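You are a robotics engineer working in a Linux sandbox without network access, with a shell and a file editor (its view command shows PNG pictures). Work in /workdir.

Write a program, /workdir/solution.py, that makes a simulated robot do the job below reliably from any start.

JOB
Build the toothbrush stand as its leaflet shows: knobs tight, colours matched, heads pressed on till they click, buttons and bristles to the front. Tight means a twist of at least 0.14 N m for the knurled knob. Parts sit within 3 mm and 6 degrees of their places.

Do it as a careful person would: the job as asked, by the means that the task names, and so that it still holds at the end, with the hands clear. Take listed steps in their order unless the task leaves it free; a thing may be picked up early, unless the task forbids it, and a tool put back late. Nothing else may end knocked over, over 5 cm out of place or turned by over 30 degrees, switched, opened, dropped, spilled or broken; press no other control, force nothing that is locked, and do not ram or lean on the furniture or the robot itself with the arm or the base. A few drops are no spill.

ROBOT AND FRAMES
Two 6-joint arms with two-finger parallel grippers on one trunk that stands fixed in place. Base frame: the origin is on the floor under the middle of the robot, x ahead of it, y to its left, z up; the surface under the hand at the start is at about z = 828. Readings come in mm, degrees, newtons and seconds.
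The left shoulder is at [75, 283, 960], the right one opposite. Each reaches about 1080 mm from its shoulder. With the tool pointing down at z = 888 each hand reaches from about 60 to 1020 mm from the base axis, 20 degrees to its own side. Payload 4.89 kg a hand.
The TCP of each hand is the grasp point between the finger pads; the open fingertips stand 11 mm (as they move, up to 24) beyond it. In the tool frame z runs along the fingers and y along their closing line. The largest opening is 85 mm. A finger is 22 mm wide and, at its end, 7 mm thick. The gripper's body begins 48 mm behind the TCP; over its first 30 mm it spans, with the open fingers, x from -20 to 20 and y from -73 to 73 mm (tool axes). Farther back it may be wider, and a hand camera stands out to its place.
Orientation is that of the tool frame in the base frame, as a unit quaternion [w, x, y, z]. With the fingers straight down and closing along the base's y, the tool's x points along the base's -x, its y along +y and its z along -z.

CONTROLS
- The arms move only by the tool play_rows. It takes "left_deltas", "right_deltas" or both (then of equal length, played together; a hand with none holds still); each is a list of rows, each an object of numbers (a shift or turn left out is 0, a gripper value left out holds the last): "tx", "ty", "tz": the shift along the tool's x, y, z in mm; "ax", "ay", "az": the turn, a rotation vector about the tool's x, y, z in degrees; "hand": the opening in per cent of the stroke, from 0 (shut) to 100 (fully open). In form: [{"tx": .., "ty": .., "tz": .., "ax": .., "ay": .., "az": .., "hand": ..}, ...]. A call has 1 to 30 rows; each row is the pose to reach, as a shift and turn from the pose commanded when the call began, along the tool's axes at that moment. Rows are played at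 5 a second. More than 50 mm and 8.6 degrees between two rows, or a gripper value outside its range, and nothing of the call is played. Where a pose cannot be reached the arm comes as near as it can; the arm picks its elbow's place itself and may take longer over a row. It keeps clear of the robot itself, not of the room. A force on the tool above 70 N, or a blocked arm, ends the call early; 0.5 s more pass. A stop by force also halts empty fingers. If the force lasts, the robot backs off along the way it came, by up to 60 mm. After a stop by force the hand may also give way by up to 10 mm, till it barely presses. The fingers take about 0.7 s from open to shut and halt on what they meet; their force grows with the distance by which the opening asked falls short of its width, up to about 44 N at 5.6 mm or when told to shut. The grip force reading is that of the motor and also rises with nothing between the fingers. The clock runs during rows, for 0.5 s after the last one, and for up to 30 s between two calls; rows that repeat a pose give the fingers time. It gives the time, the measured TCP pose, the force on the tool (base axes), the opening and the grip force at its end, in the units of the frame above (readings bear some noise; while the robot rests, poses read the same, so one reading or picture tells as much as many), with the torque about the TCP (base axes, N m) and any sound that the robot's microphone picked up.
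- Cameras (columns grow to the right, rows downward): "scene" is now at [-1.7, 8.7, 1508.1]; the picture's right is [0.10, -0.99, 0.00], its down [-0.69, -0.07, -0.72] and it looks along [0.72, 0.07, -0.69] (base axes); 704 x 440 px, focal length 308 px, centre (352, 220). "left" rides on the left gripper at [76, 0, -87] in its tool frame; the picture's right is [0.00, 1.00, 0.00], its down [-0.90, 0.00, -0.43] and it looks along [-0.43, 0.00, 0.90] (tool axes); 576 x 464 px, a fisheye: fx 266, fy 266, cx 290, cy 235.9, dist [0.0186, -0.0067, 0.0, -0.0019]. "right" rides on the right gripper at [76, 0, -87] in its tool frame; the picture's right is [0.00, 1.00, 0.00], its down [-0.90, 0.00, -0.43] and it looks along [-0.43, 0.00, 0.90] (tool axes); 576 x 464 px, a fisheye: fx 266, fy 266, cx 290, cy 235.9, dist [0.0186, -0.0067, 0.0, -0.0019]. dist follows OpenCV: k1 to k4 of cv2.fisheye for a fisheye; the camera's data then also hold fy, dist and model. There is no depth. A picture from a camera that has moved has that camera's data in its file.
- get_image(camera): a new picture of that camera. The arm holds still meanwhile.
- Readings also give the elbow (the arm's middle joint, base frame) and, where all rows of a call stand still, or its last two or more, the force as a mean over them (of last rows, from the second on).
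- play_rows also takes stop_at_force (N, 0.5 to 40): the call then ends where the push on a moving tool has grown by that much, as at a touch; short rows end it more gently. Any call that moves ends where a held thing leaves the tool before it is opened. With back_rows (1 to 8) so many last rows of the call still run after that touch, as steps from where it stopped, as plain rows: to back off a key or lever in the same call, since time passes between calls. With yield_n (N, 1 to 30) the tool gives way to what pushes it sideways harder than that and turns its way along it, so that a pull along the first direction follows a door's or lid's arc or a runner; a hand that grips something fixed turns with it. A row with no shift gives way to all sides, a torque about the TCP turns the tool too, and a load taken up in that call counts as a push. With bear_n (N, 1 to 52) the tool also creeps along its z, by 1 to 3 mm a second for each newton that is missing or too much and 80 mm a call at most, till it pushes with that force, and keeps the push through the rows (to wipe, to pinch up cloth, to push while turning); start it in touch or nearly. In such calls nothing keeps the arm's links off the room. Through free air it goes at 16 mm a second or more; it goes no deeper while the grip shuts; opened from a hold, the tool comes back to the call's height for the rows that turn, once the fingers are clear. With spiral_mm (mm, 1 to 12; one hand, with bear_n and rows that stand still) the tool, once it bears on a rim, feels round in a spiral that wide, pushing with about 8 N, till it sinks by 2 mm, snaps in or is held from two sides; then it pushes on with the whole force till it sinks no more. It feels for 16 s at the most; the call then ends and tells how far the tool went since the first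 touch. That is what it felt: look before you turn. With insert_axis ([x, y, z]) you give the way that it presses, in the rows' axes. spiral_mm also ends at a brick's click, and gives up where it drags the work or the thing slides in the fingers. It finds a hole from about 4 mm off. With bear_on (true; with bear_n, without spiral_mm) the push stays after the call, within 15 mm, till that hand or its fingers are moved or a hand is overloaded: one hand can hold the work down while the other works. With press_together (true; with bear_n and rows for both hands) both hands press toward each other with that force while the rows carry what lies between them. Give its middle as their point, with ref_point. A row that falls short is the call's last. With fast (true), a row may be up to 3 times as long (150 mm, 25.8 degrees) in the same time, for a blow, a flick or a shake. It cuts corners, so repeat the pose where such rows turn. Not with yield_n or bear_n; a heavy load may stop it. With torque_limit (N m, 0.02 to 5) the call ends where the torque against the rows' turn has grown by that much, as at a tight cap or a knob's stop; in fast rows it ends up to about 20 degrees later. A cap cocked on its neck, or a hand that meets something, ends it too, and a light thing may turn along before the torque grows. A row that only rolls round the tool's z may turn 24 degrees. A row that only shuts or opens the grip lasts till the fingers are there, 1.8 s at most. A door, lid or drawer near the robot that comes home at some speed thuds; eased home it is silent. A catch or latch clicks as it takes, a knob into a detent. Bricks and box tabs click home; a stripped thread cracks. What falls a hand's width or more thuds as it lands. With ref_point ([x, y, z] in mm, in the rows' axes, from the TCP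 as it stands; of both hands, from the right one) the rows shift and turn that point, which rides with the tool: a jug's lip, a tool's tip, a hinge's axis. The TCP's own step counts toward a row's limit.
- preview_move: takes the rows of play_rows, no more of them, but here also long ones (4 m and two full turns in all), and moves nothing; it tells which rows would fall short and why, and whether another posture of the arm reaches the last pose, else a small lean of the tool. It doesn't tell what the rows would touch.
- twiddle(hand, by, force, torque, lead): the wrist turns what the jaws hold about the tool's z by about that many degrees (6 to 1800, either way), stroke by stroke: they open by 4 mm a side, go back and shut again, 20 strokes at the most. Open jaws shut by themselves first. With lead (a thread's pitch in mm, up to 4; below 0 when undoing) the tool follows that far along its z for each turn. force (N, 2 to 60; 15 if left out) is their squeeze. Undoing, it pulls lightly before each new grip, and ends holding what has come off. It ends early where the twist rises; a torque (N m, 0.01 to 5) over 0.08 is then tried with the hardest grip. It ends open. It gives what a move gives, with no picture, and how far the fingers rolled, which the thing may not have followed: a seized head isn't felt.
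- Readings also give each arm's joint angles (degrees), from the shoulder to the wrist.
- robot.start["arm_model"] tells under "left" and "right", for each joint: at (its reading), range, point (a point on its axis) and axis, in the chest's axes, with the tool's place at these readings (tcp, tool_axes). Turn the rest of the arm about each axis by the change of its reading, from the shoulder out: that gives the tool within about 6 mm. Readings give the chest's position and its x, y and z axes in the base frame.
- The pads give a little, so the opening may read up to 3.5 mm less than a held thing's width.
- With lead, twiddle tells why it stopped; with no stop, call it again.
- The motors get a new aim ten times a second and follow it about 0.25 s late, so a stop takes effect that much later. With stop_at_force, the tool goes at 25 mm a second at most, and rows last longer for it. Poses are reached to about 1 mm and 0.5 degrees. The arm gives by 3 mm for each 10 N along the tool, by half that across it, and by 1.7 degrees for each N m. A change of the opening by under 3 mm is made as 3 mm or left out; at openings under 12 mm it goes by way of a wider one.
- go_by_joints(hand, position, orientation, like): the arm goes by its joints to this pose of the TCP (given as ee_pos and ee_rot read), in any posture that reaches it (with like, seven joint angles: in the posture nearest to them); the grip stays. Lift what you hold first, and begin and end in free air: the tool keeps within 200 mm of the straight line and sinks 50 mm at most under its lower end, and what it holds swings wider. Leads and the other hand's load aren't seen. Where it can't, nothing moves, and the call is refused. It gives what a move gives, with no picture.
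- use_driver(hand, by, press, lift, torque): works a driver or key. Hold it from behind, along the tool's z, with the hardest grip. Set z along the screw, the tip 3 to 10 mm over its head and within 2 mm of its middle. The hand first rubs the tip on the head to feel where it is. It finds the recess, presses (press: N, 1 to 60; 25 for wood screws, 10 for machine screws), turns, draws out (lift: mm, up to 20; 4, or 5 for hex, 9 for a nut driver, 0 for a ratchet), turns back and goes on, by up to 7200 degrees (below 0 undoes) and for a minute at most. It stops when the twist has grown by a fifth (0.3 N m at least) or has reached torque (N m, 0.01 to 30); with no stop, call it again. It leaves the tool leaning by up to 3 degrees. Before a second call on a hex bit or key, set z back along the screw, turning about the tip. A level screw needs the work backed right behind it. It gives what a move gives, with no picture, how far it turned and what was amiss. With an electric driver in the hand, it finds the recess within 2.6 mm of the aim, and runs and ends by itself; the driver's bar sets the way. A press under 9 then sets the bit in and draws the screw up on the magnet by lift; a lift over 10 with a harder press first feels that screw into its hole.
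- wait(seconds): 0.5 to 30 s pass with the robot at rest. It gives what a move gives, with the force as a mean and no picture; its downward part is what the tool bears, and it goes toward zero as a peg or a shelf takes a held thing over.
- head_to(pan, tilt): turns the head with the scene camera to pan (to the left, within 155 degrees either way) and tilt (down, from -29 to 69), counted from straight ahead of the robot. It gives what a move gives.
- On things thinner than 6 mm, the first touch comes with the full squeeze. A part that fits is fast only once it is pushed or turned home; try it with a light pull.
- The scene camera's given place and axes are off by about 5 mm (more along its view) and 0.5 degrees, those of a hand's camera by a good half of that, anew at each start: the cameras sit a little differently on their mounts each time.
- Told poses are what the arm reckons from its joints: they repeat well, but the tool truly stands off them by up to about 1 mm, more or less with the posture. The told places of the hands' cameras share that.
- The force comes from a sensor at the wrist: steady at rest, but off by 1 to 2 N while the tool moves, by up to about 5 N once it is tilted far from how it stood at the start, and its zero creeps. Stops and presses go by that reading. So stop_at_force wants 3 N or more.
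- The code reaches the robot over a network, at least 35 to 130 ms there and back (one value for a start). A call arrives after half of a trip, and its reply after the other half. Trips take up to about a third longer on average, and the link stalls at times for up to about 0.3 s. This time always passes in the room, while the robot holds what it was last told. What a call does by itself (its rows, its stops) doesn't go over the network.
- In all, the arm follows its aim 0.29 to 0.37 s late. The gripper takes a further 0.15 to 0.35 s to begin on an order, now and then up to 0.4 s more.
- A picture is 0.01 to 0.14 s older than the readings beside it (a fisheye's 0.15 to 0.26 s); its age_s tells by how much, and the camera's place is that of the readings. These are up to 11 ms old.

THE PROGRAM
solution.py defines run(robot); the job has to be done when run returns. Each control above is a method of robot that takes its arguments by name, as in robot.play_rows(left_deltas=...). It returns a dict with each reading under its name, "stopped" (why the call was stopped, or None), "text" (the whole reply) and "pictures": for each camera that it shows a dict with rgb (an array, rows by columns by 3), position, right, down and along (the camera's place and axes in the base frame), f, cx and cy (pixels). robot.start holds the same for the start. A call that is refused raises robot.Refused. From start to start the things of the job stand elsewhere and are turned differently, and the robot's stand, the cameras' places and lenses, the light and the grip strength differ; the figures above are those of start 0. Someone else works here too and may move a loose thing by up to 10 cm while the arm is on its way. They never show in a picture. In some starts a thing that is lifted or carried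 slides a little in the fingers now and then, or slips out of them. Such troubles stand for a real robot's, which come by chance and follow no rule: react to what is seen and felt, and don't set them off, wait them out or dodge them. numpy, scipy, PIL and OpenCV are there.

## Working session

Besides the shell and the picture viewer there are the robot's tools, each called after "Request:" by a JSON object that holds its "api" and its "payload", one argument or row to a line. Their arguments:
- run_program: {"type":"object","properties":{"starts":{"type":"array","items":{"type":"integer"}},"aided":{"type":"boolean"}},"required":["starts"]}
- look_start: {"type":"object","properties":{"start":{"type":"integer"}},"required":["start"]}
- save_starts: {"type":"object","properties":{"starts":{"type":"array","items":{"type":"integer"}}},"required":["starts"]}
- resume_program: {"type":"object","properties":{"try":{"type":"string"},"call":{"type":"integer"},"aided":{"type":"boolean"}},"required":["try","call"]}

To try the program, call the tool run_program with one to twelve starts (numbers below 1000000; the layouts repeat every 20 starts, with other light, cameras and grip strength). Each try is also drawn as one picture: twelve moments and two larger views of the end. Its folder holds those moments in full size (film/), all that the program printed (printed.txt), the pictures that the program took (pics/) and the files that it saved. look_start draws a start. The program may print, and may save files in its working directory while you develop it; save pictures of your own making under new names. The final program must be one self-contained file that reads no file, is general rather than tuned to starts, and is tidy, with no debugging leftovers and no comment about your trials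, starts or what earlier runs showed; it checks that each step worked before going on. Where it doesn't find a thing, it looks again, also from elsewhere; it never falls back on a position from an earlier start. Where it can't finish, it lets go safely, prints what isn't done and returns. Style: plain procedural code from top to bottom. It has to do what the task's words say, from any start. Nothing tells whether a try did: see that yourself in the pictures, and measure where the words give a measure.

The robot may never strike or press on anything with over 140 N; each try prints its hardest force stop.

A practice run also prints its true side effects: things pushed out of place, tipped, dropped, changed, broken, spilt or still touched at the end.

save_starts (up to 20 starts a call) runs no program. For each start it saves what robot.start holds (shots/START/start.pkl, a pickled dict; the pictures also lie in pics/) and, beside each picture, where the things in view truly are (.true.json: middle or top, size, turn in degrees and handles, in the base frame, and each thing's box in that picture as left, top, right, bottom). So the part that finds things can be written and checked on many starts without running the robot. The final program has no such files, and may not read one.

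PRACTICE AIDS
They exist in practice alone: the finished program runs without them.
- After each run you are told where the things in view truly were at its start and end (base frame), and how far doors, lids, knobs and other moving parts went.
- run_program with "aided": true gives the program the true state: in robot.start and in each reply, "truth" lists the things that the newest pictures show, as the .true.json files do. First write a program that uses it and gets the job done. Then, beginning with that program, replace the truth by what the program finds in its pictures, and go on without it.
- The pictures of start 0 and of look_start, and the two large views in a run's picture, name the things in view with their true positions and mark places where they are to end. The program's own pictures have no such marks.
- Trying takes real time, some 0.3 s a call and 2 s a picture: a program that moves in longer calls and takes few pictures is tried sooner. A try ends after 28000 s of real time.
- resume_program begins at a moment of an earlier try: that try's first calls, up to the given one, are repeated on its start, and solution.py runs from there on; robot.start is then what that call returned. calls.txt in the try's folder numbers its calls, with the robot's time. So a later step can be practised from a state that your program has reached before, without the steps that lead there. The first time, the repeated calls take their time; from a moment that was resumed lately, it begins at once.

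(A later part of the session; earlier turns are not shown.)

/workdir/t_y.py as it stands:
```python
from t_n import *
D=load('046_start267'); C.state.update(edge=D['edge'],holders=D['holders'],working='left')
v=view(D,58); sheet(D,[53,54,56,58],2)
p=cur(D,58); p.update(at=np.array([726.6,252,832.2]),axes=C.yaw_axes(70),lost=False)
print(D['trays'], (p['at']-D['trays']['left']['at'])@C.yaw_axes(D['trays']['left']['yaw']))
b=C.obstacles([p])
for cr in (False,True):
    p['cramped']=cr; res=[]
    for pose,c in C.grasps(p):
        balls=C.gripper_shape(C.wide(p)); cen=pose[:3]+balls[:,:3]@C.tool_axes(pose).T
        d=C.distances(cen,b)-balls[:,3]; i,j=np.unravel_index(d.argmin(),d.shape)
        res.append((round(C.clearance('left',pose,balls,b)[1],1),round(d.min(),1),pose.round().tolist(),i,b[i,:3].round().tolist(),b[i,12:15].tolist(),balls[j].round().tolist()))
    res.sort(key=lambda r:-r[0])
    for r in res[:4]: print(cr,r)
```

```bash
cd /workdir; cat src/a_head.py src/b_arm.py src/e_world.py
```

```text
"""Builds the toothbrush stand: spacers, rack plate, knobs, handles, heads, beaker.

Lengths are in mm, angles in degrees, forces in N. A pose is [x, y, z, yaw, tilt]: the tool
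points down, is tilted about its closing line (towards its camera's side) and then yawed.
"""
import itertools
import re

import cv2
import numpy as np
from scipy.ndimage import maximum_filter1d
from scipy.optimize import least_squares
from scipy.spatial.transform import Rotation

# The kit. Places on the base run along it from the middle of its four discs.
BASE_THICK = 22.5
DISCS = (-67.5, -22.5, 22.5, 67.5)
DISC_RADIUS = 18.5
RODS = (-106.0, 106.0)
ROD_HEIGHT = 74.5
RING = 159.0
PLATE_HOLE = 14.2
TRAY_FLOOR = 4.0
TRAY_HALF = (130.0, 100.0)
TRAY_RIM = 18.0
BARE_DEPTH = 265.0  # from the counter's edge; other things stand behind that
LEAFLET_LEAN = 33.0
LABEL_HALF_ANGLE = 20.0
BUTTON_AT, BUTTON_RADIUS = (0.0, -13.5, 92.0), 3.2
BRUSH_AT, BRUSH_SIZE = (0.0, 1.5, 61.0), (6.3, 12.5)
SIZE = {  # radius and height
    "spacer": (7.5, 55.0), "knob": (11.0, 18.0), "beaker": (28.0, 85.0),
    "handle": (13.0, 150.0), "head": (6.8, 68.0), "plate": (24.0, 8.0),
}
PROFILE = {  # heights and radii of the coloured bodies
    "handle": ((0, 13.0), (108, 13.0), (129, 9.6)),
    "head": ((0, 6.5), (14, 7.0), (30, 4.9), (42, 3.5), (50, 3.1)),
    "beaker": ((0, 28.0), (85, 28.0)),
}
SEAT = {  # how high a part's foot is set above the base, and how far above that it meets its rod, hole or ring
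    "spacer": (0.0, 74.5), "plate": (55.0, 19.5), "knob": (68.5, 6.0),
    "handle": (0.0, 63.0), "head": (143.0, 7.0), "beaker": (0.0, 5.0),
}
GRASP = {  # the height at which a part is taken, how far beyond the TCP that lies, and its width there
    "spacer": (42.0, 5.0, 16.0), "plate": (10.0, 12.5, 48.0), "knob": (12.0, 15.0, 22.0),
    "handle": (103.0, 5.0, 26.0), "head": (55.0, 1.0, 13.0), "beaker": (68.0, 5.0, 56.0),
}
WEB_GRASP = (2.5, 24.5, 17.0)  # the same for the plate, taken with a finger in each of its middle holes
FALLEN_GRASPS = {  # the heights at which a lying part may be taken, the best first
    "spacer": (42, 30, 52, 13, 3), "knob": (17, 9, 1), "handle": (103, 80, 55, 30, 8),
    "head": (19,), "beaker": (68, 45, 17, 82, 3),
}
TRAVEL = {"head": 13.0, "knob": 5.5}  # how much farther a seated part is pressed or screwed
SAG = {"handle": 32.0}  # the room left under a carried part that can slide far down in the fingers and still be held
HOLDERS = {"handle": (17.5, 22.0), "head": (2.5, 16.0)}  # radius and height of what holds them in their tray
COLOURS = ("blue", "pink", "green", "orange")
HUES = {  # middle hue, its tolerance, least saturation, and how far glare may shift the hue
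    "blue": (225, 25, 0.40, 0), "pink": (340, 24, 0.16, -22), "green": (112, 40, 0.28, 0),
    "orange": (20, 14, 0.70, 10), "teal": (174, 18, 0.35, 0), "bristle": (200, 13, 0.35, 0),
    "bamboo": (42, 10, 0.33, 12), "wood": (25, 10, 0.22, 29), "warm": (35, 19, 0.33, 10),
}

# The robot.
UPPER_ARM, FOREARM, ARM_OFFSET, WRIST, TOOL = 425.0, 392.2, 134.0, 100.0, 242.0
STROKE = 85.0
CARRY_STEP = 20.0
CAMERA = np.array([76.0, 0.0, -87.0])
SIDE = {"left": 1, "right": -1}
UP = np.array([0.0, 0.0, 1.0])

state = {}


class Trouble(Exception):
    """A step did not work."""


# ---------------------------------------------------------------- geometry

def heading(angle):
    return np.array([np.cos(np.radians(angle)), np.sin(np.radians(angle)), 0.0])


def wrap(angle):
    return (angle + 180.0) % 360.0 - 180.0


def bearing(vector):
    return np.degrees(np.arctan2(vector[1], vector[0]))


def unit(vectors):
    return vectors / (np.linalg.norm(vectors, axis=-1, keepdims=True) + 1e-9)


def yaw_axes(yaw):
    return np.stack([heading(yaw), heading(yaw + 90), UP], 1)


def lying_axes(direction):
    return np.stack([heading(direction + 90), UP, heading(direction)], 1)


def tool_axes(pose):
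    c, s = np.cos(np.radians(pose[4])), np.sin(np.radians(pose[4]))
    return yaw_axes(pose[3]) @ np.array([[-c, 0, -s], [0, 1, 0], [s, 0, -c]])


def make_pose(point, yaw, tilt=0.0):
    return np.array([point[0], point[1], point[2], yaw, tilt], float)


def raised(pose, height):
    return pose + np.array([0, 0, height, 0, 0])


def upright(part):
    return part["axes"][2, 2] > 0.95


def middle_of(part):
    return part["at"] + part["axes"][:, 2] * SIZE[part["kind"]][1] / 2


def turn_over(part):
    part.update(at=2 * middle_of(part) - part["at"], axes=part["axes"] * (1, -1, -1))


def yaw_of(part):
    return bearing(part["axes"][:, 0])


def name_of(part):
    return " ".join(filter(None, (part.get("colour"), part["kind"])))


def on_base(along, height=0.0, across=0.0):
    """A point given in the frame of the stand's base; across is positive towards its back."""
    base = state["base"]
    return base["at"] + yaw_axes(base["yaw"]) @ np.array([along, across, height])


# ---------------------------------------------------------------- arm and room model

def arm_azimuth(hand, wrist):
    """The way the arm points when its wrist is at that place."""
    out = wrist - state["shoulder"][hand]
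    return bearing(out) + SIDE[hand] * np.degrees(np.arcsin(ARM_OFFSET / max(np.hypot(out[0], out[1]), ARM_OFFSET + 1)))


def arm_shape(hand, pose):
    """Returns the reach to spare (below 0: out of reach) and balls that cover the arm."""
    axes, shoulder = tool_axes(pose), state["shoulder"][hand]
    wrist = pose[:3] - TOOL * axes[:, 2]
    azimuth = arm_azimuth(hand, wrist)
    normal = heading(azimuth + 90)
    link = np.cross(axes[:, 2], normal)
    link /= np.linalg.norm(link)
    knuckle = wrist - WRIST * link
    forearm_end = knuckle + SIDE[hand] * ARM_OFFSET * normal
    span = forearm_end - shoulder
    length = np.linalg.norm(span)
    roll = np.degrees(np.arctan2(link @ axes[:, 1], -link @ axes[:, 0]))
    roll = abs(pose[3] - azimuth + wrap(-roll - pose[3] + azimuth))
    spare = min(UPPER_ARM + FOREARM - 6 - length, length - 250, 5 * (170 - roll))
    foot = min((length ** 2 + UPPER_ARM ** 2 - FOREARM ** 2) / (2 * length), UPPER_ARM)
    elbow = shoulder + (span * foot + np.cross(span, normal) * np.sqrt(UPPER_ARM ** 2 - foot ** 2)) / length
    centres = [wrist, knuckle, (knuckle + forearm_end) / 2]
    centres += [forearm_end + (elbow - forearm_end) * k for k in (0, 0.15, 0.3, 0.45)]
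    return spare, np.c_[centres, np.full(len(centres), 52.0)]


def fingertip(opening):
    """How far the fingertips stand beyond the TCP."""
    return np.sqrt(57.15 ** 2 - (opening / 2 - 5.4) ** 2) - 32.6


def gripper_shape(opening):
    """Balls (x, y, z, radius) that cover the gripper, in the tool frame."""
    opening = round(opening)
    if opening not in state["shapes"]:
        half, tip = opening / 2, fingertip(opening)
        knee = np.array([57 + 0.11 * opening, -64 - 0.28 * opening])
        rods = [  # from (y, z), to (y, z), radius, half width
            ((half + 3.5, tip - 3.5), (half + 3.5, tip - 36), 3.5, 8),
            ((half + 9, tip - 9), (half + 9, tip - 36), 4, 6),
            ((half + 9, tip - 43), (half + 27, tip - 51), 6.5, 9),
            ((half + 27, tip - 51), knee, 6.5, 9),
            ((half + 8, tip - 46), (14, -80), 6, 14),
            (knee, (30, -84), 6.5, 3),
            ((6, -59), (32, -84), 10, 11),
        ]
        balls = []
        for start, end, radius, width in rods:
            count = int(np.hypot(*np.subtract(end, start)) / radius) + 2
            for y, z in np.linspace(start, end, count):
                balls += [(x, s * y, z, radius) for x in (-width, 0, width) for s in (-1, 1)]
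        balls += [(x, y, -110, 12) for x in (-27, 0, 27) for y in (-20, 20)]
        balls += [(0, 0, z, 41) for z in (-125, -150, -175, -200)]
        balls += [(-46, y, z, 13) for y in (-9, 9) for z in (-92, -105, -118)]
        balls += [(78, 0, -100, 21), (55, 0, -114, 11)]
        state["shapes"][opening] = np.array(balls, float)
    return state["shapes"][opening]


def block(centre, half, yaw=0.0, corner=0.0, axes=None):
    """An obstacle: a box whose upright edges may be rounded."""
    axes = yaw_axes(yaw) if axes is None else axes
    return np.r_[centre, axes.ravel(), half, corner]


def post(foot, radius, height, axes=np.eye(3)):
    return block(foot + axes[:, 2] * height / 2, (radius, radius, height / 2), corner=radius, axes=axes)


def distances(points, blocks):
    """Signed distance of each point (columns) from each block (rows)."""
    local = np.abs((points[None] - blocks[:, None, :3]) @ blocks[:, 3:12].reshape(-1, 3, 3))
    corner = blocks[:, None, 15]
    beyond = local - blocks[:, None, 12:15]
    flat = beyond[..., :2] + corner[..., None]
    side = np.linalg.norm(np.maximum(flat, 0), axis=2) + np.minimum(flat.max(2), 0) - corner
    top = beyond[..., 2]
    return np.hypot(np.maximum(side, 0), np.maximum(top, 0)) + np.minimum(np.maximum(side, top), 0)


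def clearance(hand, pose, balls, blocks):
    """Returns the reach to spare and the least gap (30 at most) between arm, gripper or load and the blocks."""
    spare, arm = arm_shape(hand, pose)
    centres = pose[:3] + balls[:, :3] @ tool_axes(pose).T
    gap = min(30.0, (distances(arm[:, :3], blocks) - arm[:, 3]).min())
    near = blocks[distances(centres[::7], blocks).min(1) < 130]
    if len(near):
        gap = min(gap, (distances(centres, near) - balls[:, 3]).min())
    return spare, gap


# ---------------------------------------------------------------- what stands where
# A part is a dict: kind, colour, at (the middle of its foot), axes (x along the stand's row, z its
# own axis) and, as the job goes on: along (its place on the base), held (by which hand), grip,
# lost, fallen, placed (on its seat), fast (pressed home or turned right) and done.

def parts_of(kind, **having):
    return [part for part in state["parts"]
            if part["kind"] == kind and all(part.get(key, False) == value for key, value in having.items())]


def part_blocks(part):
    radius, height = SIZE[part["kind"]]
    at, axes = part["at"], part["axes"]
    if part["kind"] == "plate":
        return [block(at + axes[:, 2] * height / 2, (120, radius, height / 2), axes=axes)]
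    if part["kind"] == "handle":
        return [post(at, radius, 116, axes), post(at, 11, 130, axes), post(at, 2.5, height, axes)]
    if part["kind"] == "head":
        return [post(at, radius, height, axes), block(at + axes @ (0, -6, 61), (7, 5, 7), axes=axes)]
    return [post(at, radius, height, axes)]


def load_shape(part, sag=0.0):
    """Balls that cover a held part, and so much room beyond its foot, in the tool frame."""
    radius, height = SIZE[part["kind"]]
    if part["kind"] == "plate":
        points, radius = [(x, y, 4) for x in range(-115, 116, 10) for y in (-19, 0, 19)], 5.0
    else:
        points = [(0, 0, z) for z in np.linspace(0.7 * radius - sag, height - radius, int((height + sag) / radius) + 1)]
    offset, axes = part["grip"]
    return np.c_[offset + np.array(points) @ axes.T, np.full(len(points), radius)]


def base_block():
    return block(on_base(36, -BASE_THICK / 2), (162, 45, BASE_THICK / 2), state["base"]["yaw"])


def tray_block(hand):
    tray = state["trays"][hand]
    return block(tray["at"], TRAY_HALF + (100,), tray["yaw"])


def floor_under(points):
    """The height of the counter, tray floor, base or fitted plate under the points."""
    flat = np.reshape(points, (-1, 3)) * (1, 1, 0) + UP * (state["table"] + 1)
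    floor = np.full(len(flat), state["table"])
    supports = [(tray_block(hand), TRAY_FLOOR) for hand in state["trays"]]
    supports.append((base_block(), BASE_THICK))
    if parts_of("plate", placed=True):
        supports.append((block(on_base(0), (120, 24, 50), state["base"]["yaw"]), BASE_THICK + SEAT["handle"][1]))
    for support, height in supports:
        floor[distances(flat, support[None])[0] < 0] = state["table"] + height
    return floor.reshape(np.shape(points)[:-1])


def rim_through(part):
    """The yaw of the tray's rim that the part is wedged on, or None if it stands free."""
    tray = state["trays"]["left"]
    beyond = np.abs((part["at"] - tray["at"]) @ yaw_axes(tray["yaw"]))[:2] - TRAY_HALF
    if part["kind"] == "spacer" and upright(part) and -6.5 < beyond.max() < 3:
        return tray["yaw"] + 90 * (beyond[0] > beyond[1])
    return None


def other(hand):
    return "right" if hand == "left" else "left"


BEHIND_TRAY = {"left": ((-65, 265), (235, 100, 215)), "right": ((110, 190), (190, 50, 90))}


def obstacles(without=()):
    """What the hands keep clear of: all that is known, and the room behind and beside the trays."""
    table = state["table"]
    blocks = [block((900, 0, table - 200), (520, 1500, 200))]
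    if "base" in state:
        blocks += [base_block(), post(on_base(RING), 32, 5)] + [post(on_base(along), 3, ROD_HEIGHT) for along in RODS]
        blocks += [post(on_base(along), 3, 9) for along in DISCS] + state["holders"] + state["busy"]
    for part in state["parts"]:
        if "at" in part and not part.get("held") and not any(part is left_out for left_out in without):
            blocks += part_blocks(part)
    for hand, tray in state["trays"].items():
        axes = yaw_axes(tray["yaw"])
        for centre, half in (((-128, 0), (2, 100, TRAY_RIM)), ((128, 0), (2, 100, TRAY_RIM)),
                             ((0, -98), (130, 2, TRAY_RIM)), ((0, 98), (130, 2, TRAY_RIM)),
                             ((0, 0), TRAY_HALF + (TRAY_FLOOR,)), ((0, 330), (320, 100, 215)), BEHIND_TRAY[hand]):
            blocks.append(block(tray["at"] + axes[:, :2] @ centre, half, axes=axes))
        if "room" in tray:  # this tray has two pegs and two rests for the plate; the leaflet leans back beside it
            blocks += [post(tray["at"] + axes @ (-90, across, 0), 3.5, TRAY_RIM) for across in (-55, 0)]
            blocks += [block(tray["at"] + axes @ (along, 64, 0), (5, 28, TRAY_RIM), axes=axes) for along in (-70, 70)]
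            leaning = axes @ Rotation.from_euler("x", 90 - LEAFLET_LEAN, degrees=True).as_matrix()
            middle = tray["at"] + axes @ (-200 - tray["room"], -130, 0) + leaning @ (0, 148, -90)
            blocks.append(block(middle, (200, 148, 90), axes=leaning))
    return np.array(blocks)


def room_at(points, blocks):
    """How far points on the floor are from whatever stands up from it."""
    standing = blocks[blocks[:, 2] + blocks[:, 14] > state["table"] + TRAY_FLOOR + 1]
    return distances(points + UP * 12, standing).min(0)


def park(hand):
    travel(hand, make_pose((380, 400 * SIDE[hand], state["table"] + 320), 0))


def use(hand):
    """Gets the other hand out of the way."""
    if state["working"] != hand:
        park(other(hand))
        state["working"] = hand


def viewpoint(hand, point, distance, yaw, tilt=0.0):
    """A free pose within reach whose tool points at the point from about that far away."""
    pose = make_pose(point, yaw, tilt)
    pose[:3] -= distance * tool_axes(pose)[:, 2]
    blocks = obstacles()
    balls = np.r_[gripper_shape(STROKE), carried(hand)]
    for height in range(0, 260, 15):
        tried = within_reach(hand, raised(pose, height), 25)
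        if clearance(hand, tried, balls, blocks)[1] > 22:
            break
    return tried


def look_around(hand, point, looks):
    """Views of a point; each look is a yaw (inwards for either hand), a tilt and a distance."""
    use(hand)
    views = []
    for yaw, tilt, distance in looks:
        pose = viewpoint(hand, point, distance, yaw * SIDE[hand], tilt)
        if arm_shape(hand, pose)[0] > 0:
            travel(hand, pose, None if len(carried(hand)) else STROKE)
            views.append(look(hand))
    if not views:
        raise Trouble("the %s hand cannot look there" % hand)
    return views
```

```bash
cd /workdir; cat src/g_survey.py src/j_main.py; python t_y.py
```

```text
# ---------------------------------------------------------------- surveying

CALIBRATION_LOOKS = ((0, 0, 170), (0, -28, 140), (70, 0, 115), (100, 22, 120),
                     (0, 12, 115), (-70, 25, 120), (-120, 0, 115), (-40, -15, 125))
TRAY_LOOKS = {"left": ((0, 0, 150), (70, 0, 150), (-20, -20, 170)),
              "right": ((0, -20, 190), (40, -30, 170), (-40, -30, 170))}
SEARCH_LOOKS = ((0, -15, 200), (65, 0, 180), (-50, -20, 180))
SEAT_LOOKS = ((40, -20, 120), (-40, -20, 120))
CLOSE_LOOKS = ((135, -25, 120), (45, -25, 120), (0, 10, 110), (-45, -25, 120), (-135, -25, 120))


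def find_base():
    """Finds the base roughly, with the head's camera or else with a hand's."""
    base = spot_base(make_view(state["robot"].start["pictures"]["scene"]))
    for hand, sideways in (("right", 0), ("left", 0), ("right", -200), ("left", 200)):
        if base is None:
            base = spot_base(look_around(hand, (720, sideways, state["table"]), ((0, 0, 330),))[0])
    if base is None:
        raise Trouble("the base was not found")
    state["base"] = base


def calibrate(hand):
    """Looks at the discs from many sides to find the camera's true place on the hand."""
    for _ in range(3):
        views = look_around(hand, on_base(0), CALIBRATION_LOOKS[:1])
        state["base"] = spot_base(views[0]) or state["base"]
        if fit_mount(hand, views + look_around(hand, on_base(0), CALIBRATION_LOOKS[1:])):
            return
    raise Trouble("the base could not be measured")


def survey_tray(hand, colour, parts):
    """Finds the tray on the hand's side of the base, and the parts in it."""
    views, tray = [], None
    for aside, ahead in ((280, 0), (340, -90), (220, 90)):
        if tray is None:
            point = on_base(36) + (ahead, SIDE[hand] * aside, 0)
            views += look_around(hand, point, ((0, -10, 270),))
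            tray = spot_tray(views, point, colour)
    if tray is None:
        raise Trouble("the %s tray was not found" % hand)
    state["trays"][hand] = tray
    if hand == "left":
        tray["room"] = bare_reach(views, tray["at"], tray["yaw"] + 180, TRAY_HALF[0] + 16)
        state["edge"] = tray["at"][0] - bare_reach(views, tray["at"], 180, TRAY_HALF[1] + 12)
    views = look_around(hand, tray["at"] + UP * (10 if hand == "left" else 60), TRAY_LOOKS[hand])
    for part in parts:
        near = tray["at"] + UP * (TRAY_RIM if part["kind"] == "plate" else 0)
        part["last seen"] = near
        part["lost"] = not find_upright(views, part, near, 140)
        if part["kind"] in HOLDERS and not part["lost"]:
            state["holders"].append(post(part["at"], *HOLDERS[part["kind"]]))


def face_by_row(parts):
    """Handles and heads that stand in a row in their tray face across that row."""
    standing = [part for part in parts if "at" in part]
    tray = yaw_axes(state["trays"]["right"]["yaw"])
    slopes = []
    for first, second in itertools.combinations(standing, 2):
        along, across, _ = (first["at"] - second["at"]) @ tray
        if first["kind"] == second["kind"] and abs(across) < 0.1 * abs(along):
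            slopes.append(np.degrees(np.arctan(across / along)))
    for part in standing:
        part["axes"] = tray @ yaw_axes(np.median(slopes) if slopes else 0.0)


def survey():
    """Calibrates both hands' cameras on the base and finds the trays and all the parts."""
    brushes = parts_of("handle") + parts_of("head")
    others = [part for kind in ("plate", "beaker", "spacer", "knob") for part in parts_of(kind)]
    find_base()
    calibrate("right")
    survey_tray("right", "grey", brushes)
    face_by_row(brushes)
    calibrate("left")
    survey_tray("left", "black", others)
    for part in state["parts"]:
        if part["lost"]:
            search(part)


def nearer_hand(point):
    spare = {hand: arm_shape(hand, make_pose(np.r_[point[:2], state["table"] + 200], 0))[0] for hand in state["mount"]}
    return state["working"] if spare[state["working"]] > 60 else max(spare, key=spare.get)


def examine(part):
    """Looks at a roughly found part from all round: just where it is, which end is which, where it faces."""
    kind, middle = part["kind"], middle_of(part)
    views, blocks = look_around(nearer_hand(middle), middle, CLOSE_LOOKS), obstacles([part])
    views = [view for view in views if distances(np.linspace(view["place"], middle + 8 * UP, 60), blocks).min() > 0] or views
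    if not (find_standing(views, part, middle, 25) or find_lying(views, part, middle, 25)):
        part.setdefault("missed", []).append(middle)
        return False
    if kind == "knob" or (kind == "beaker" and not upright(part)):
        foot, top = (end_darkness(views, part, height) for height in (0, SIZE[kind][1]))
        if (top > foot) == (kind == "knob"):
            turn_over(part)
    moved = part.get("fallen") or np.linalg.norm(part["at"] - part["last seen"]) > 4
    if kind in ("handle", "head") and upright(part) and moved:
        yaw = (label_yaw if kind == "handle" else bristle_yaw)(views, part)
        part["axes"] = part["axes"] if yaw is None else yaw_axes(yaw)
    return True


def search(part):
    """Looks for a part where it was last seen, then all over the work area; returns whether it was found."""
    last = part["last seen"] = part.pop("at", part["last seen"])
    sweep = [on_base(36) + (ahead, aside, 0) for ahead in (-140, 90) for aside in (-460, -230, 0, 230, 420)]
    points = [last] + sorted(sweep, key=lambda point: np.linalg.norm(point - last))
    points.insert(3, last)
    for point in points:
        point = np.r_[point[:2], state["table"] + 40]
        try:
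            views = look_around(nearer_hand(point), point, SEARCH_LOOKS)
            if any(find(views, part, point, 150) and examine(part) for find in (find_standing, find_lying)):
                part.update(lost=False, fallen=not upright(part))
                return True
        except Trouble as trouble:
            print("Looking elsewhere:", trouble)
        part.pop("at", None)
    return False


def follow_stand(views, guesses=()):
    """Measures the stand anew, from where it was and from any guesses; returns whether the views showed it."""
    base = state["base"]
    before = base["at"], yaw_axes(base["yaw"])
    fits = [fit_outline(views, stand_outline, *guess, (8, 8, 0, 0, 0, 3), (6, 3, 1.5)) for guess in (before, *guesses)]
    at, axes, _, count = max(fits, key=lambda fit: fit[3])
    if count < 45:
        return False
    base["at"], base["yaw"] = at, bearing(axes[:, 0])
    for part in state["parts"]:
        if part.get("placed"):
            part["at"] = at + axes @ before[1].T @ (part["at"] - before[0])
            part["axes"] = axes @ before[1].T @ part["axes"]
    return True


def locate_stand(hand):
    """Looks for the stand from farther off, in case it has been moved; returns the views taken."""
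    views, level = [], UP * SEAT["plate"][0]
    for yaw in (0, 50, -50):
        views += look_around(hand, on_base(36) + level + (30, 0, 0), ((yaw, -20, 170),))
        if parts_of("plate", placed=True):
            ends = heading(state["base"]["yaw"])
            guesses = [(at - level, yaw_axes(bearing(axes[:, 0] * (axes[:, 0] @ ends))))
                       for at, axes in spot_plate(views, on_base(0) + level, 110)]
        else:
            guesses = [(base["at"], yaw_axes(base["yaw"])) for base in [spot_base(views[-1])] if base]
        if follow_stand(views, guesses):
            break
    return views


# ---------------------------------------------------------------- the job

def begin(robot):
    state.clear()
    start, hands = robot.start, ("left", "right")
    parts = [{"kind": kind} for kind in ("spacer", "spacer", "plate", "knob", "knob")]
    parts += [{"kind": kind, "colour": colour} for kind in ("handle", "head") for colour in COLOURS]
    state.update(robot=robot, reply=start, parts=parts + [{"kind": "beaker"}], shapes={}, trays={}, holders=[], busy=[],
                 table=828.0, working=None, mount={hand: np.zeros(6) for hand in hands},
                 shoulder={hand: np.add(start["chest position"], start["arm_model"][hand]["point"][0]) for hand in hands})


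def awkwardness(part):
    """Orders like parts: the one that is easier to get at is taken first."""
    if part["lost"]:
        return np.inf
    blocks, balls = obstacles([part]), gripper_shape(wide(part))
    room = max((clearance("left", pose, balls, blocks)[1] for pose, _ in grasps(part) if abs(pose[4]) < 5), default=0)
    return 100 * (rim_through(part) is not None) - min(room, 8) - 0.001 * part["at"][0]


def check_handles():
    """Looks at the handles from the front, and sees to any that the work since has turned."""
    try:
        views = [side_view(0.0, 0)]
    except Trouble:  # then each is looked at by itself
        views = []
    for handle in parts_of("handle", done=True):
        yaw = label_yaw(views, handle)
        if yaw is None or abs(wrap(yaw - state["base"]["yaw"])) > 4.2:
            handle.update(done=False, fast=False)
            install(handle, handle["along"])


def build():
    """The leaflet's steps. What rests on a part that is missing is left out."""
    survey()
    rods = sorted(RODS, key=lambda along: -on_base(along)[1])
    for kind, places in (("spacer", rods), ("plate", [0.0]), ("knob", rods)):
        for along, part in zip(places, sorted(parts_of(kind), key=awkwardness)):
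            install(part, along)
            if not part.get("placed"):
                return
    discs = sorted(zip(DISCS, state["base"]["colours"]), key=lambda disc: -on_base(disc[0])[1])
    for along, colour in discs:
        install(parts_of("handle", colour=colour)[0], along)
    for along, colour in discs:
        if parts_of("handle", colour=colour, placed=True):
            check_handles()
            install(parts_of("head", colour=colour)[0], along)
    install(parts_of("beaker")[0], RING)
    check_handles()


def withdraw():
    """Puts down what is still held and takes the hand out of the way."""
    for part in state["parts"]:
        if part.get("held"):
            shift(part["held"], UP * (state["table"] - in_hand(part)[2]), stop_at_force=4)
            let_go(part)
    park(state["working"])


def run(robot):
    begin(robot)
    for stage in (build, withdraw):
        try:
            stage()
        except Exception as trouble:  # whatever went wrong, the hands are to be left empty and clear
            print("Stopped:", trouble)
    missing = [name_of(part) for part in state["parts"] if not part.get("done")]
    print("Not done: " + ", ".join(missing) if missing else "The stand is built.")
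{'right': {'at': array([ 671.6555933 , -292.26544401,  828.73406062]), 'yaw': -88.0}, 'left': {'at': array([660.39911445, 346.46037298, 828.20645142]), 'yaw': -94.0, 'room': np.float64(151.0)}} [89.61233193 72.62884605  3.99354858]
False (np.float64(-3.7), np.float64(-3.7), [726.0, 247.0, 861.0, 85.0, -20.0], np.int64(52), [758.0, 340.0, 828.0], [130.0, 2.0, 18.0], [-8.0, -24.0, 19.0, 4.0])
False (np.float64(-3.7), np.float64(-3.7), [724.0, 248.0, 861.0, -125.0, 20.0], np.int64(52), [758.0, 340.0, 828.0], [130.0, 2.0, 18.0], [8.0, 24.0, 19.0, 4.0])
False (np.float64(-3.7), np.float64(-3.7), [726.0, 247.0, 861.0, -95.0, 20.0], np.int64(52), [758.0, 340.0, 828.0], [130.0, 2.0, 18.0], [8.0, 24.0, 19.0, 4.0])
False (np.float64(-3.7), np.float64(-3.7), [726.0, 245.0, 861.0, 85.0, -30.0], np.int64(52), [758.0, 340.0, 828.0], [130.0, 2.0, 18.0], [0.0, -24.0, 19.0, 4.0])
True (np.float64(-1.9), np.float64(-1.9), [726.0, 254.0, 861.0, -65.0, -30.0], np.int64(52), [758.0, 340.0, 828.0], [130.0, 2.0, 18.0], [-8.0, 19.0, 20.0, 4.0])
True (np.float64(-1.9), np.float64(-1.9), [726.0, 254.0, 861.0, 115.0, 30.0], np.int64(52), [758.0, 340.0, 828.0], [130.0, 2.0, 18.0], [8.0, -19.0, 20.0, 4.0])
True (np.float64(-2.1), np.float64(-2.1), [725.0, 256.0, 861.0, -65.0, -38.0], np.int64(52), [758.0, 340.0, 828.0], [130.0, 2.0, 18.0], [6.0, 24.0, 15.0, 4.0])
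True (np.float64(-2.1), np.float64(-2.1), [725.0, 256.0, 861.0, 115.0, 38.0], np.int64(52), [758.0, 340.0, 828.0], [130.0, 2.0, 18.0], [-6.0, -24.0, 15.0, 4.0])
```

```bash
cd /workdir; cat src/f_find.py
```

```text
# ---------------------------------------------------------------- finding the parts

def blend(views, grid, name):
    """How well the named colour fits at the grid's points, averaged over the views that see them."""
    total, seen = 0.03, 0.1
    for view in views:
        free = sample(view, grid, "free")
        total, seen = total + sample(view, grid, name) * free, seen + free
    return smooth(total / seen, 1)


def floor_grid(centre, spread, cell):
    grid = level_grid(centre, spread, spread, cell)
    grid[..., 2] = floor_under(grid)
    return grid


def peaks(grid, score, apart, least):
    """The best few places on a grid, some way apart."""
    score, found = score.copy(), []
    while len(found) < 6 and score.max() > least:
        found.append((grid.reshape(-1, 3)[score.argmax()].copy(), score.max()))
        score[np.linalg.norm((grid - found[-1][0])[..., :2], axis=2) < apart] = -1
    return found


def spot_tray(views, near, colour):
    """A tray of the given colour."""
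    grid = level_grid(np.r_[near[:2], state["table"] + TRAY_RIM - 4], 270, 300, 3.0)
    inside = blend(views, grid, colour)
    outside = 1 - inside
    rim = [(sign * TRAY_HALF[0], across, sign, 0) for sign in (-1, 1) for across in (-80, -50, -20, 10, 30)]
    rim += [(along, -TRAY_HALF[1], 0, -1) for along in range(-105, 106, 30)]
    probes = [(layer, along + out * x, across + out * y)
              for along, across, x, y in rim for layer, out in ((inside, -7), (outside, 6))]
    at, yaw, score = match(grid, probes, range(-120, -59, 2))
    return {"at": np.r_[at[:2], state["table"]], "yaw": yaw} if score > 0.7 else None


def bare_reach(views, point, way, least):
    """How far from a point the counter, followed from some way off, stays bare in a direction."""
    grid = level_grid(np.array([least + 54.0, 0, 0]), 54, 70, 2.0)
    bare = blend(views, point + grid @ yaw_axes(way).T, "wood").mean(1)
    return grid[np.argmax(np.r_[bare[:-1] < 0.7, True]), 0, 0] - 3


def spot_plate(views, near, spread):
    """Where the plate may be if it lies level, its foot as high as the given point."""
    grid = level_grid(near + UP * SIZE["plate"][1], spread + 130, spread + 130, 2.5)
    wood = blend(views, grid, "bamboo")
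    bare = 1 - wood
    probes = [(wood, along, across) for along in (-115, -92, -45, 0, 45, 92, 115) for across in (-19, 19)]
    probes += [(bare, along, across) for along in (-92, -30, 30, 92) for across in (-31, 31)]
    probes += [(bare, along, across) for along in (-127, 127) + DISCS for across in (-4, 4)]
    at, yaw, score = match(grid, probes, range(-180, 0, 3))
    return [(at - UP * SIZE["plate"][1], yaw_axes(yaw))] if score > 0.6 else []


def body_likeness(views, part, feet, axis):
    """How well a handle, head or beaker with its foot at each of the points fits the views."""
    profile = np.array(PROFILE[part["kind"]])
    colour = part.get("colour", "teal")
    heights = {"handle": (35, 55, 108, 122), "head": (4, 14, 26), "beaker": (8, 42, 78)}[part["kind"]]
    total, seen = 0.0, 0.3
    for view in views:
        for height in heights:
            centres = feet + height * axis
            aside = unit(np.cross(axis, centres - view["place"]))
            inner, outer = 0.5 * np.interp(height, *profile.T) * aside, (SIZE[part["kind"]][0] + 5) * aside
            fit = sum(sample(view, centres + side * inner, colour) - 0.7 * sample(view, centres + side * outer, colour)
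                      for side in (-1, 1)) / 2
            free = sample(view, centres, "free")
            total, seen = total + fit * free, seen + free
    return smooth(total / seen, 1)


def top_likeness(views, kind, feet):
    """How well the top of a spacer, knob or beaker with its foot at each of the points fits the views.

    A steel top is brighter than the tray, and less colourful than the counter.
    """
    cell = feet[1, 0, 0] - feet[0, 0, 0]
    inner, outer = {"spacer": (3.9, 7.8), "knob": (-1, 9.7), "beaker": (23.5, 28.0)}[kind]
    radii = np.linalg.norm(level_grid(np.zeros(3), round(outer + 3), round(outer + 3), cell), axis=2)
    pattern = (np.clip(outer - radii + 0.5, 0, 1) * np.clip(radii - inner + 0.5, 0, 1)).astype(np.float32)
    pattern -= pattern.mean()
    tops, total, seen = feet + UP * SIZE[kind][1], 0.01, 0.04
    for view in views:
        free, rgb = sample(view, tops, "free"), sample(view, tops)
        if kind == "beaker":
            marks = [rgb[..., 1] * sample(view, tops, "teal")]
        else:
            marks = [rgb.min(2), np.clip(0.6 - 1.2 * np.ptp(rgb, axis=2), 0, 1) ** 2]
        total, seen = total + np.sqrt(np.clip(marks, 0, 0.75)) * free, seen + free
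    scores = []
    for layer in total / seen:
        picture = np.pad(layer.astype(np.float32), len(pattern) // 2, mode="edge")
        contrast = cv2.matchTemplate(picture, pattern, cv2.TM_CCORR) / (pattern ** 2).sum()
        scores.append(cv2.matchTemplate(picture, pattern, cv2.TM_CCOEFF_NORMED) * np.clip(contrast / 0.12, 0, 1))
    return np.where(floor_under(feet) == state["table"] + TRAY_FLOOR, scores[0], np.max(scores, 0))


def ruled_out(part, at, axes):
    """Whether the part, put there, would be inside something else or where it was twice sought in vain.

    The light tray and the things at the back of the counter are too easily taken for steel parts.
    """
    points = at + np.outer((0.5, 0.75), axes[:, 2]) * SIZE[part["kind"]][1]
    if part["kind"] in ("spacer", "knob") and (distances(points, tray_block("right")[None]).min() < 12
                                               or points[0, 0] > state["edge"] + BARE_DEPTH):
        return True
    return (distances(points, obstacles([part])).min() < -2
            or sum(np.linalg.norm(points[0] - miss) < 8 for miss in part.get("missed", ())) > 1)


def spot_upright(views, part, near, spread, perches):
    """Where the part may stand, on the floor or at any of the given heights above it; the likeliest place first."""
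    kind, found = part["kind"], []
    slim = kind in ("handle", "head")
    for perch in perches:
        feet = floor_grid(near, spread + SIZE[kind][0] + 4, 2.0 if slim else 1.0) + UP * perch
        likeness = body_likeness(views, part, feet, UP) if slim else top_likeness(views, kind, feet)
        found += peaks(feet, likeness, SIZE[kind][0] + 5, 0.25 if kind in PROFILE else 0.4)
    axes = yaw_axes(yaw_of(part) if "axes" in part else -90.0)
    return [(foot, axes) for foot, _ in sorted(found, key=lambda peak: -peak[1])]


def find_upright(views, part, near, spread, perches=(0,)):
    """Looks for the part standing near a point; notes where it is and returns whether it was found."""
    kind, lost, fallen = part["kind"], part.get("lost"), part.get("fallen")
    steel, plate = kind in ("spacer", "knob"), kind == "plate"
    guesses = spot_plate(views, near, spread) if plate else spot_upright(views, part, near, spread, perches)
    if lost and "at" in part and (upright(part) or plate):
        guesses.append((part["at"].copy(), part["axes"]))
    play = (8, 8, 5, 0.3, 0.3, 5) if plate else (8, 8, 4 * (len(perches) > 1), 0, 0, 0)
    if fallen and kind == "beaker":
        play = (8, 8, 4, 6, 6, 0)
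    elif fallen and plate and len(views) > 1:  # it may lean either way, and a guess be off by a hole
        leans = Rotation.from_euler("xy", ((0, 0), (-32, 0), (32, 0), (0, -15), (0, 15)), degrees=True).as_matrix()
        guesses = [(at + axes @ lean @ (along, 0, 0), axes @ lean)
                   for at, axes in guesses for lean in leans for along in (0, -45, 45)]
        play = (8, 8, 15, 8, 8, 5)
    fits = [fit_outline(views, outline_of(dict(part, axes=axes)), at, axes, play, (3, 1.5) if steel else (8, 4, 2))
            for at, axes in guesses]
    least = ({"spacer": 0.6, "knob": 0.52, "head": 0.52} if lost else {"handle": 0.3}).get(kind, 0.4)
    fits = [fit for fit in fits if fit[2] > least and not ruled_out(part, *fit[:2])]
    if fits:
        if lost or "at" in part:
            fits.sort(key=lambda fit: 0.01 * (not plate) * np.linalg.norm(fit[0] - part.get("at", fit[0])) - fit[2])
        at, axes, _, _ = fits[0]
        if not plate and at[2] < floor_under(at) + 3:
            at[2] = floor_under(at)
        part.update(at=at, axes=axes)
    return bool(fits)


def find_standing(views, part, near, spread):
    """Looks for the part near a point, where it may also have come to rest on a rim or on the stand."""
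    if part["kind"] == "plate":
        return any(find_upright(views, part, np.r_[near[:2], state["table"] + height], spread) for height in (12, 50, 88))
    return find_upright(views, part, near, spread, (0, 7, 14))


def streak_likeness(layers, kind, direction):
    """How well the streaky shine of a spacer or knob that lies that way fits each view's layers at each point."""
    length, half = SIZE[kind][1], {"spacer": 5.0, "knob": 7.5}[kind]
    offsets = level_grid(np.zeros(3), length // 2 + 14, length // 2 + 14, 1.0) @ yaw_axes(direction)
    along, across = np.abs(offsets[..., 0]), np.abs(offsets[..., 1])
    zones = [(along < length / 2 - 1) & (across < half) & (side * offsets[..., 1] >= 0) & (end * offsets[..., 0] >= 0)
             for side in (-1, 1) for end in (-1, 1)]
    zones.append((np.abs(along - length / 2 - 9) < 4) & (across < half))
    zones.append((along < length / 2) & (np.abs(across - half - 9) < 2))
    c, s, _ = heading(direction)
    total, seen = 0.0, 0.3
    for slope_x, slope_y, grey, free in layers:
        crosswise, lengthwise = np.minimum(np.abs([slope_y * c - slope_x * s, slope_x * c + slope_y * s]) / 0.12, 1)
        total, seen = total + (crosswise - 1.5 * lengthwise) * grey * free, seen + free
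    means = [cv2.filter2D((total / seen).astype(np.float32), -1, (zone / zone.sum()).astype(np.float32)) for zone in zones]
    return np.min(means[:4], 0) - np.maximum(np.max(means[4:], 0), 0)


def spot_lying(views, part, near, spread):
    """Where the part may lie on its side: its middle and the way its axis points."""
    kind = part["kind"]
    radius, length = SIZE[kind]
    grid = floor_grid(near, spread + length / 2, 2.0 if kind in PROFILE else 1.0) + UP * radius
    if kind not in PROFILE:
        layers = []
        for view in views:
            slopes = np.gradient(smooth(np.sqrt(np.clip(sample(view, grid).mean(2), 0, 1)), 0.6))
            layers.append((*slopes, sample(view, grid, "grey"), sample(view, grid, "free")))
        directions = np.arange(0, 180, 6 if kind == "spacer" else 10)
        scores = np.array([streak_likeness(layers, kind, direction) for direction in directions])
        ways = directions[scores.argmax(0)].ravel()
        return [(at, ways[np.linalg.norm(grid - at, axis=2).argmin()], score)
                for at, score in peaks(grid, scores.max(0), length, 0.13)]
    heights, radii = np.array(PROFILE[kind]).T
    inside = blend(views, grid, part.get("colour", "teal"))
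    outside = 1 - inside
    probes = [(outside, height - length / 2, across) for height in (-7, heights[-1] + 12) for across in (-3, 0, 3)]
    for height in np.linspace(4, heights[-1] - 4, 7):
        for side in (-1, 1):
            radius = np.interp(height, heights, radii)
            probes.append((inside, height - length / 2, side * 0.5 * radius))
            probes.append((outside, height - length / 2, side * (radius + 5)))
    found = []
    for _ in range(3):
        at, direction, score = match(grid, probes, range(0, 360, 6))
        if score < 0.68:
            break
        found.append((at, direction, score))
        inside[np.linalg.norm((grid - at)[..., :2], axis=2) < length / 2] = 0
    return found


def find_lying(views, part, near, spread):
    """Looks for the part lying near a point; notes where it is and returns whether it was found."""
    kind = part["kind"]
    length, found = SIZE[kind][1], []
    guesses = spot_lying(views, part, near, spread) if kind != "plate" else []
    if kind in PROFILE and "at" in part and not upright(part):
        guesses.insert(0, (middle_of(part), bearing(part["axes"][:, 2]), 1.0))
    for middle, direction, _ in guesses:
        axes = lying_axes(direction)
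        fits = [(middle - axes[:, 2] * length / 2, axes, 1.0, 0)]
        if kind in PROFILE:
            other_end = fits[0][0] + axes[:, 2] * (PROFILE[kind][-1][0] + 2), lying_axes(direction + 180)
            fits = [fit_outline(views, outline_of(dict(part, axes=axes)), *guess, (8, 8, 6, 10, 10, 10), (8, 5, 3, 1.5))
                    for guess in (fits[0][:2], other_end)]
        found.append(max(fits, key=lambda fit: fit[3]))
    found = [fit for fit in found if fit[2] > 0.45 and not ruled_out(part, *fit[:2])]
    if found:
        at, axes, _, _ = max(found, key=lambda fit: fit[2])
        part.update(at=at, axes=axes)
    return bool(found)


def end_darkness(views, part, height):
    """How dark the middle of one end of a part looks, from 0 to 1; middling if no view shows that end."""
    outward = part["axes"][:, 2] * (1 if height else -1)
    centre = part["at"] + height * part["axes"][:, 2]
    points = circle(centre, 0.15 * SIZE[part["kind"]][0], 8, part["axes"])[0][None]
    around = circle(centre, 0.65 * SIZE[part["kind"]][0], 16, part["axes"])[0][None]
    if part["kind"] == "beaker":
        around = circle(middle_of(part), SIZE["beaker"][0], 16, part["axes"])[0][None]
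    shares = [sample(view, points).mean() / (np.median(sample(view, around).mean(2)) + 0.02) for view in views
              if unit(view["place"] - centre) @ outward > 0.3 and sample(view, points, "free").min() > 0.5]
    return 1 - min(np.median(shares), 1) if shares else 0.3


def bristle_yaw(views, part):
    """The yaw of an upright head, from its blue bristles or, if glare bleaches them, from the shape of its brush."""
    ways = np.array([heading(angle) for angle in range(0, 360, 2)])
    grid = part["at"] + np.array([60, 61.5, 63])[:, None, None] * UP + 10 * ways
    total, seen = 0.0, 0.2
    for view in views:
        weight = sample(view, grid, "free") * np.clip(4 * (unit(view["place"] - grid) * ways).sum(2) - 0.6, 0, 1)
        total, seen = total + (sample(view, grid, "bristle") * weight).sum(0), seen + weight.sum(0)
    share = total / seen
    score = np.mean([np.roll(share, step) for step in range(-9, 10)], 0) - np.mean(
        [np.roll(share, side * step) for step in range(14, 24) for side in (-1, 1)], 0)
    if score.max() < 0.15:
        fits = [fit_outline(views, brush_outline, part["at"], yaw_axes(yaw), (1, 1, 1, 0, 0, 12), (2, 1.2))
                for yaw in range(0, 360, 15)]
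        return bearing(max(fits, key=lambda fit: fit[3])[1][:, 0])
    steps = score.argmax() + np.arange(-15, 16)
    weights = np.maximum(share[steps % 180] - 0.25 * score.max(), 0)
    return wrap(2 * (weights @ steps) / weights.sum() + 90)


def label_yaw(views, part):
    """The yaw of an upright handle; None if the views do not show its button and label."""
    def outline(*seen):
        return [limbs(*seen, PROFILE["handle"], 66) + (part["colour"], None)] + label_outline(*seen)

    best, most = None, 20
    for view, turn in itertools.product(views, range(-45, 46, 15)):
        sight = unit(view["place"] - middle_of(part))
        if sight[2] < 0.92:
            at, axes, _, _ = fit_outline([view], outline, part["at"], yaw_axes(bearing(sight) + 90 + turn),
                                         (1.5, 1.5, 1.5, 0.5, 0.5, 15), (2.5, 2, 1.2))
            count = fit_outline([view], label_outline, at, axes, np.zeros(6), (1.2,))[3]
            if count > most and -axes[:, 1] @ heading(bearing(sight)) > 0.6:
                best, most = bearing(axes[:, 0]), count
    return best
```

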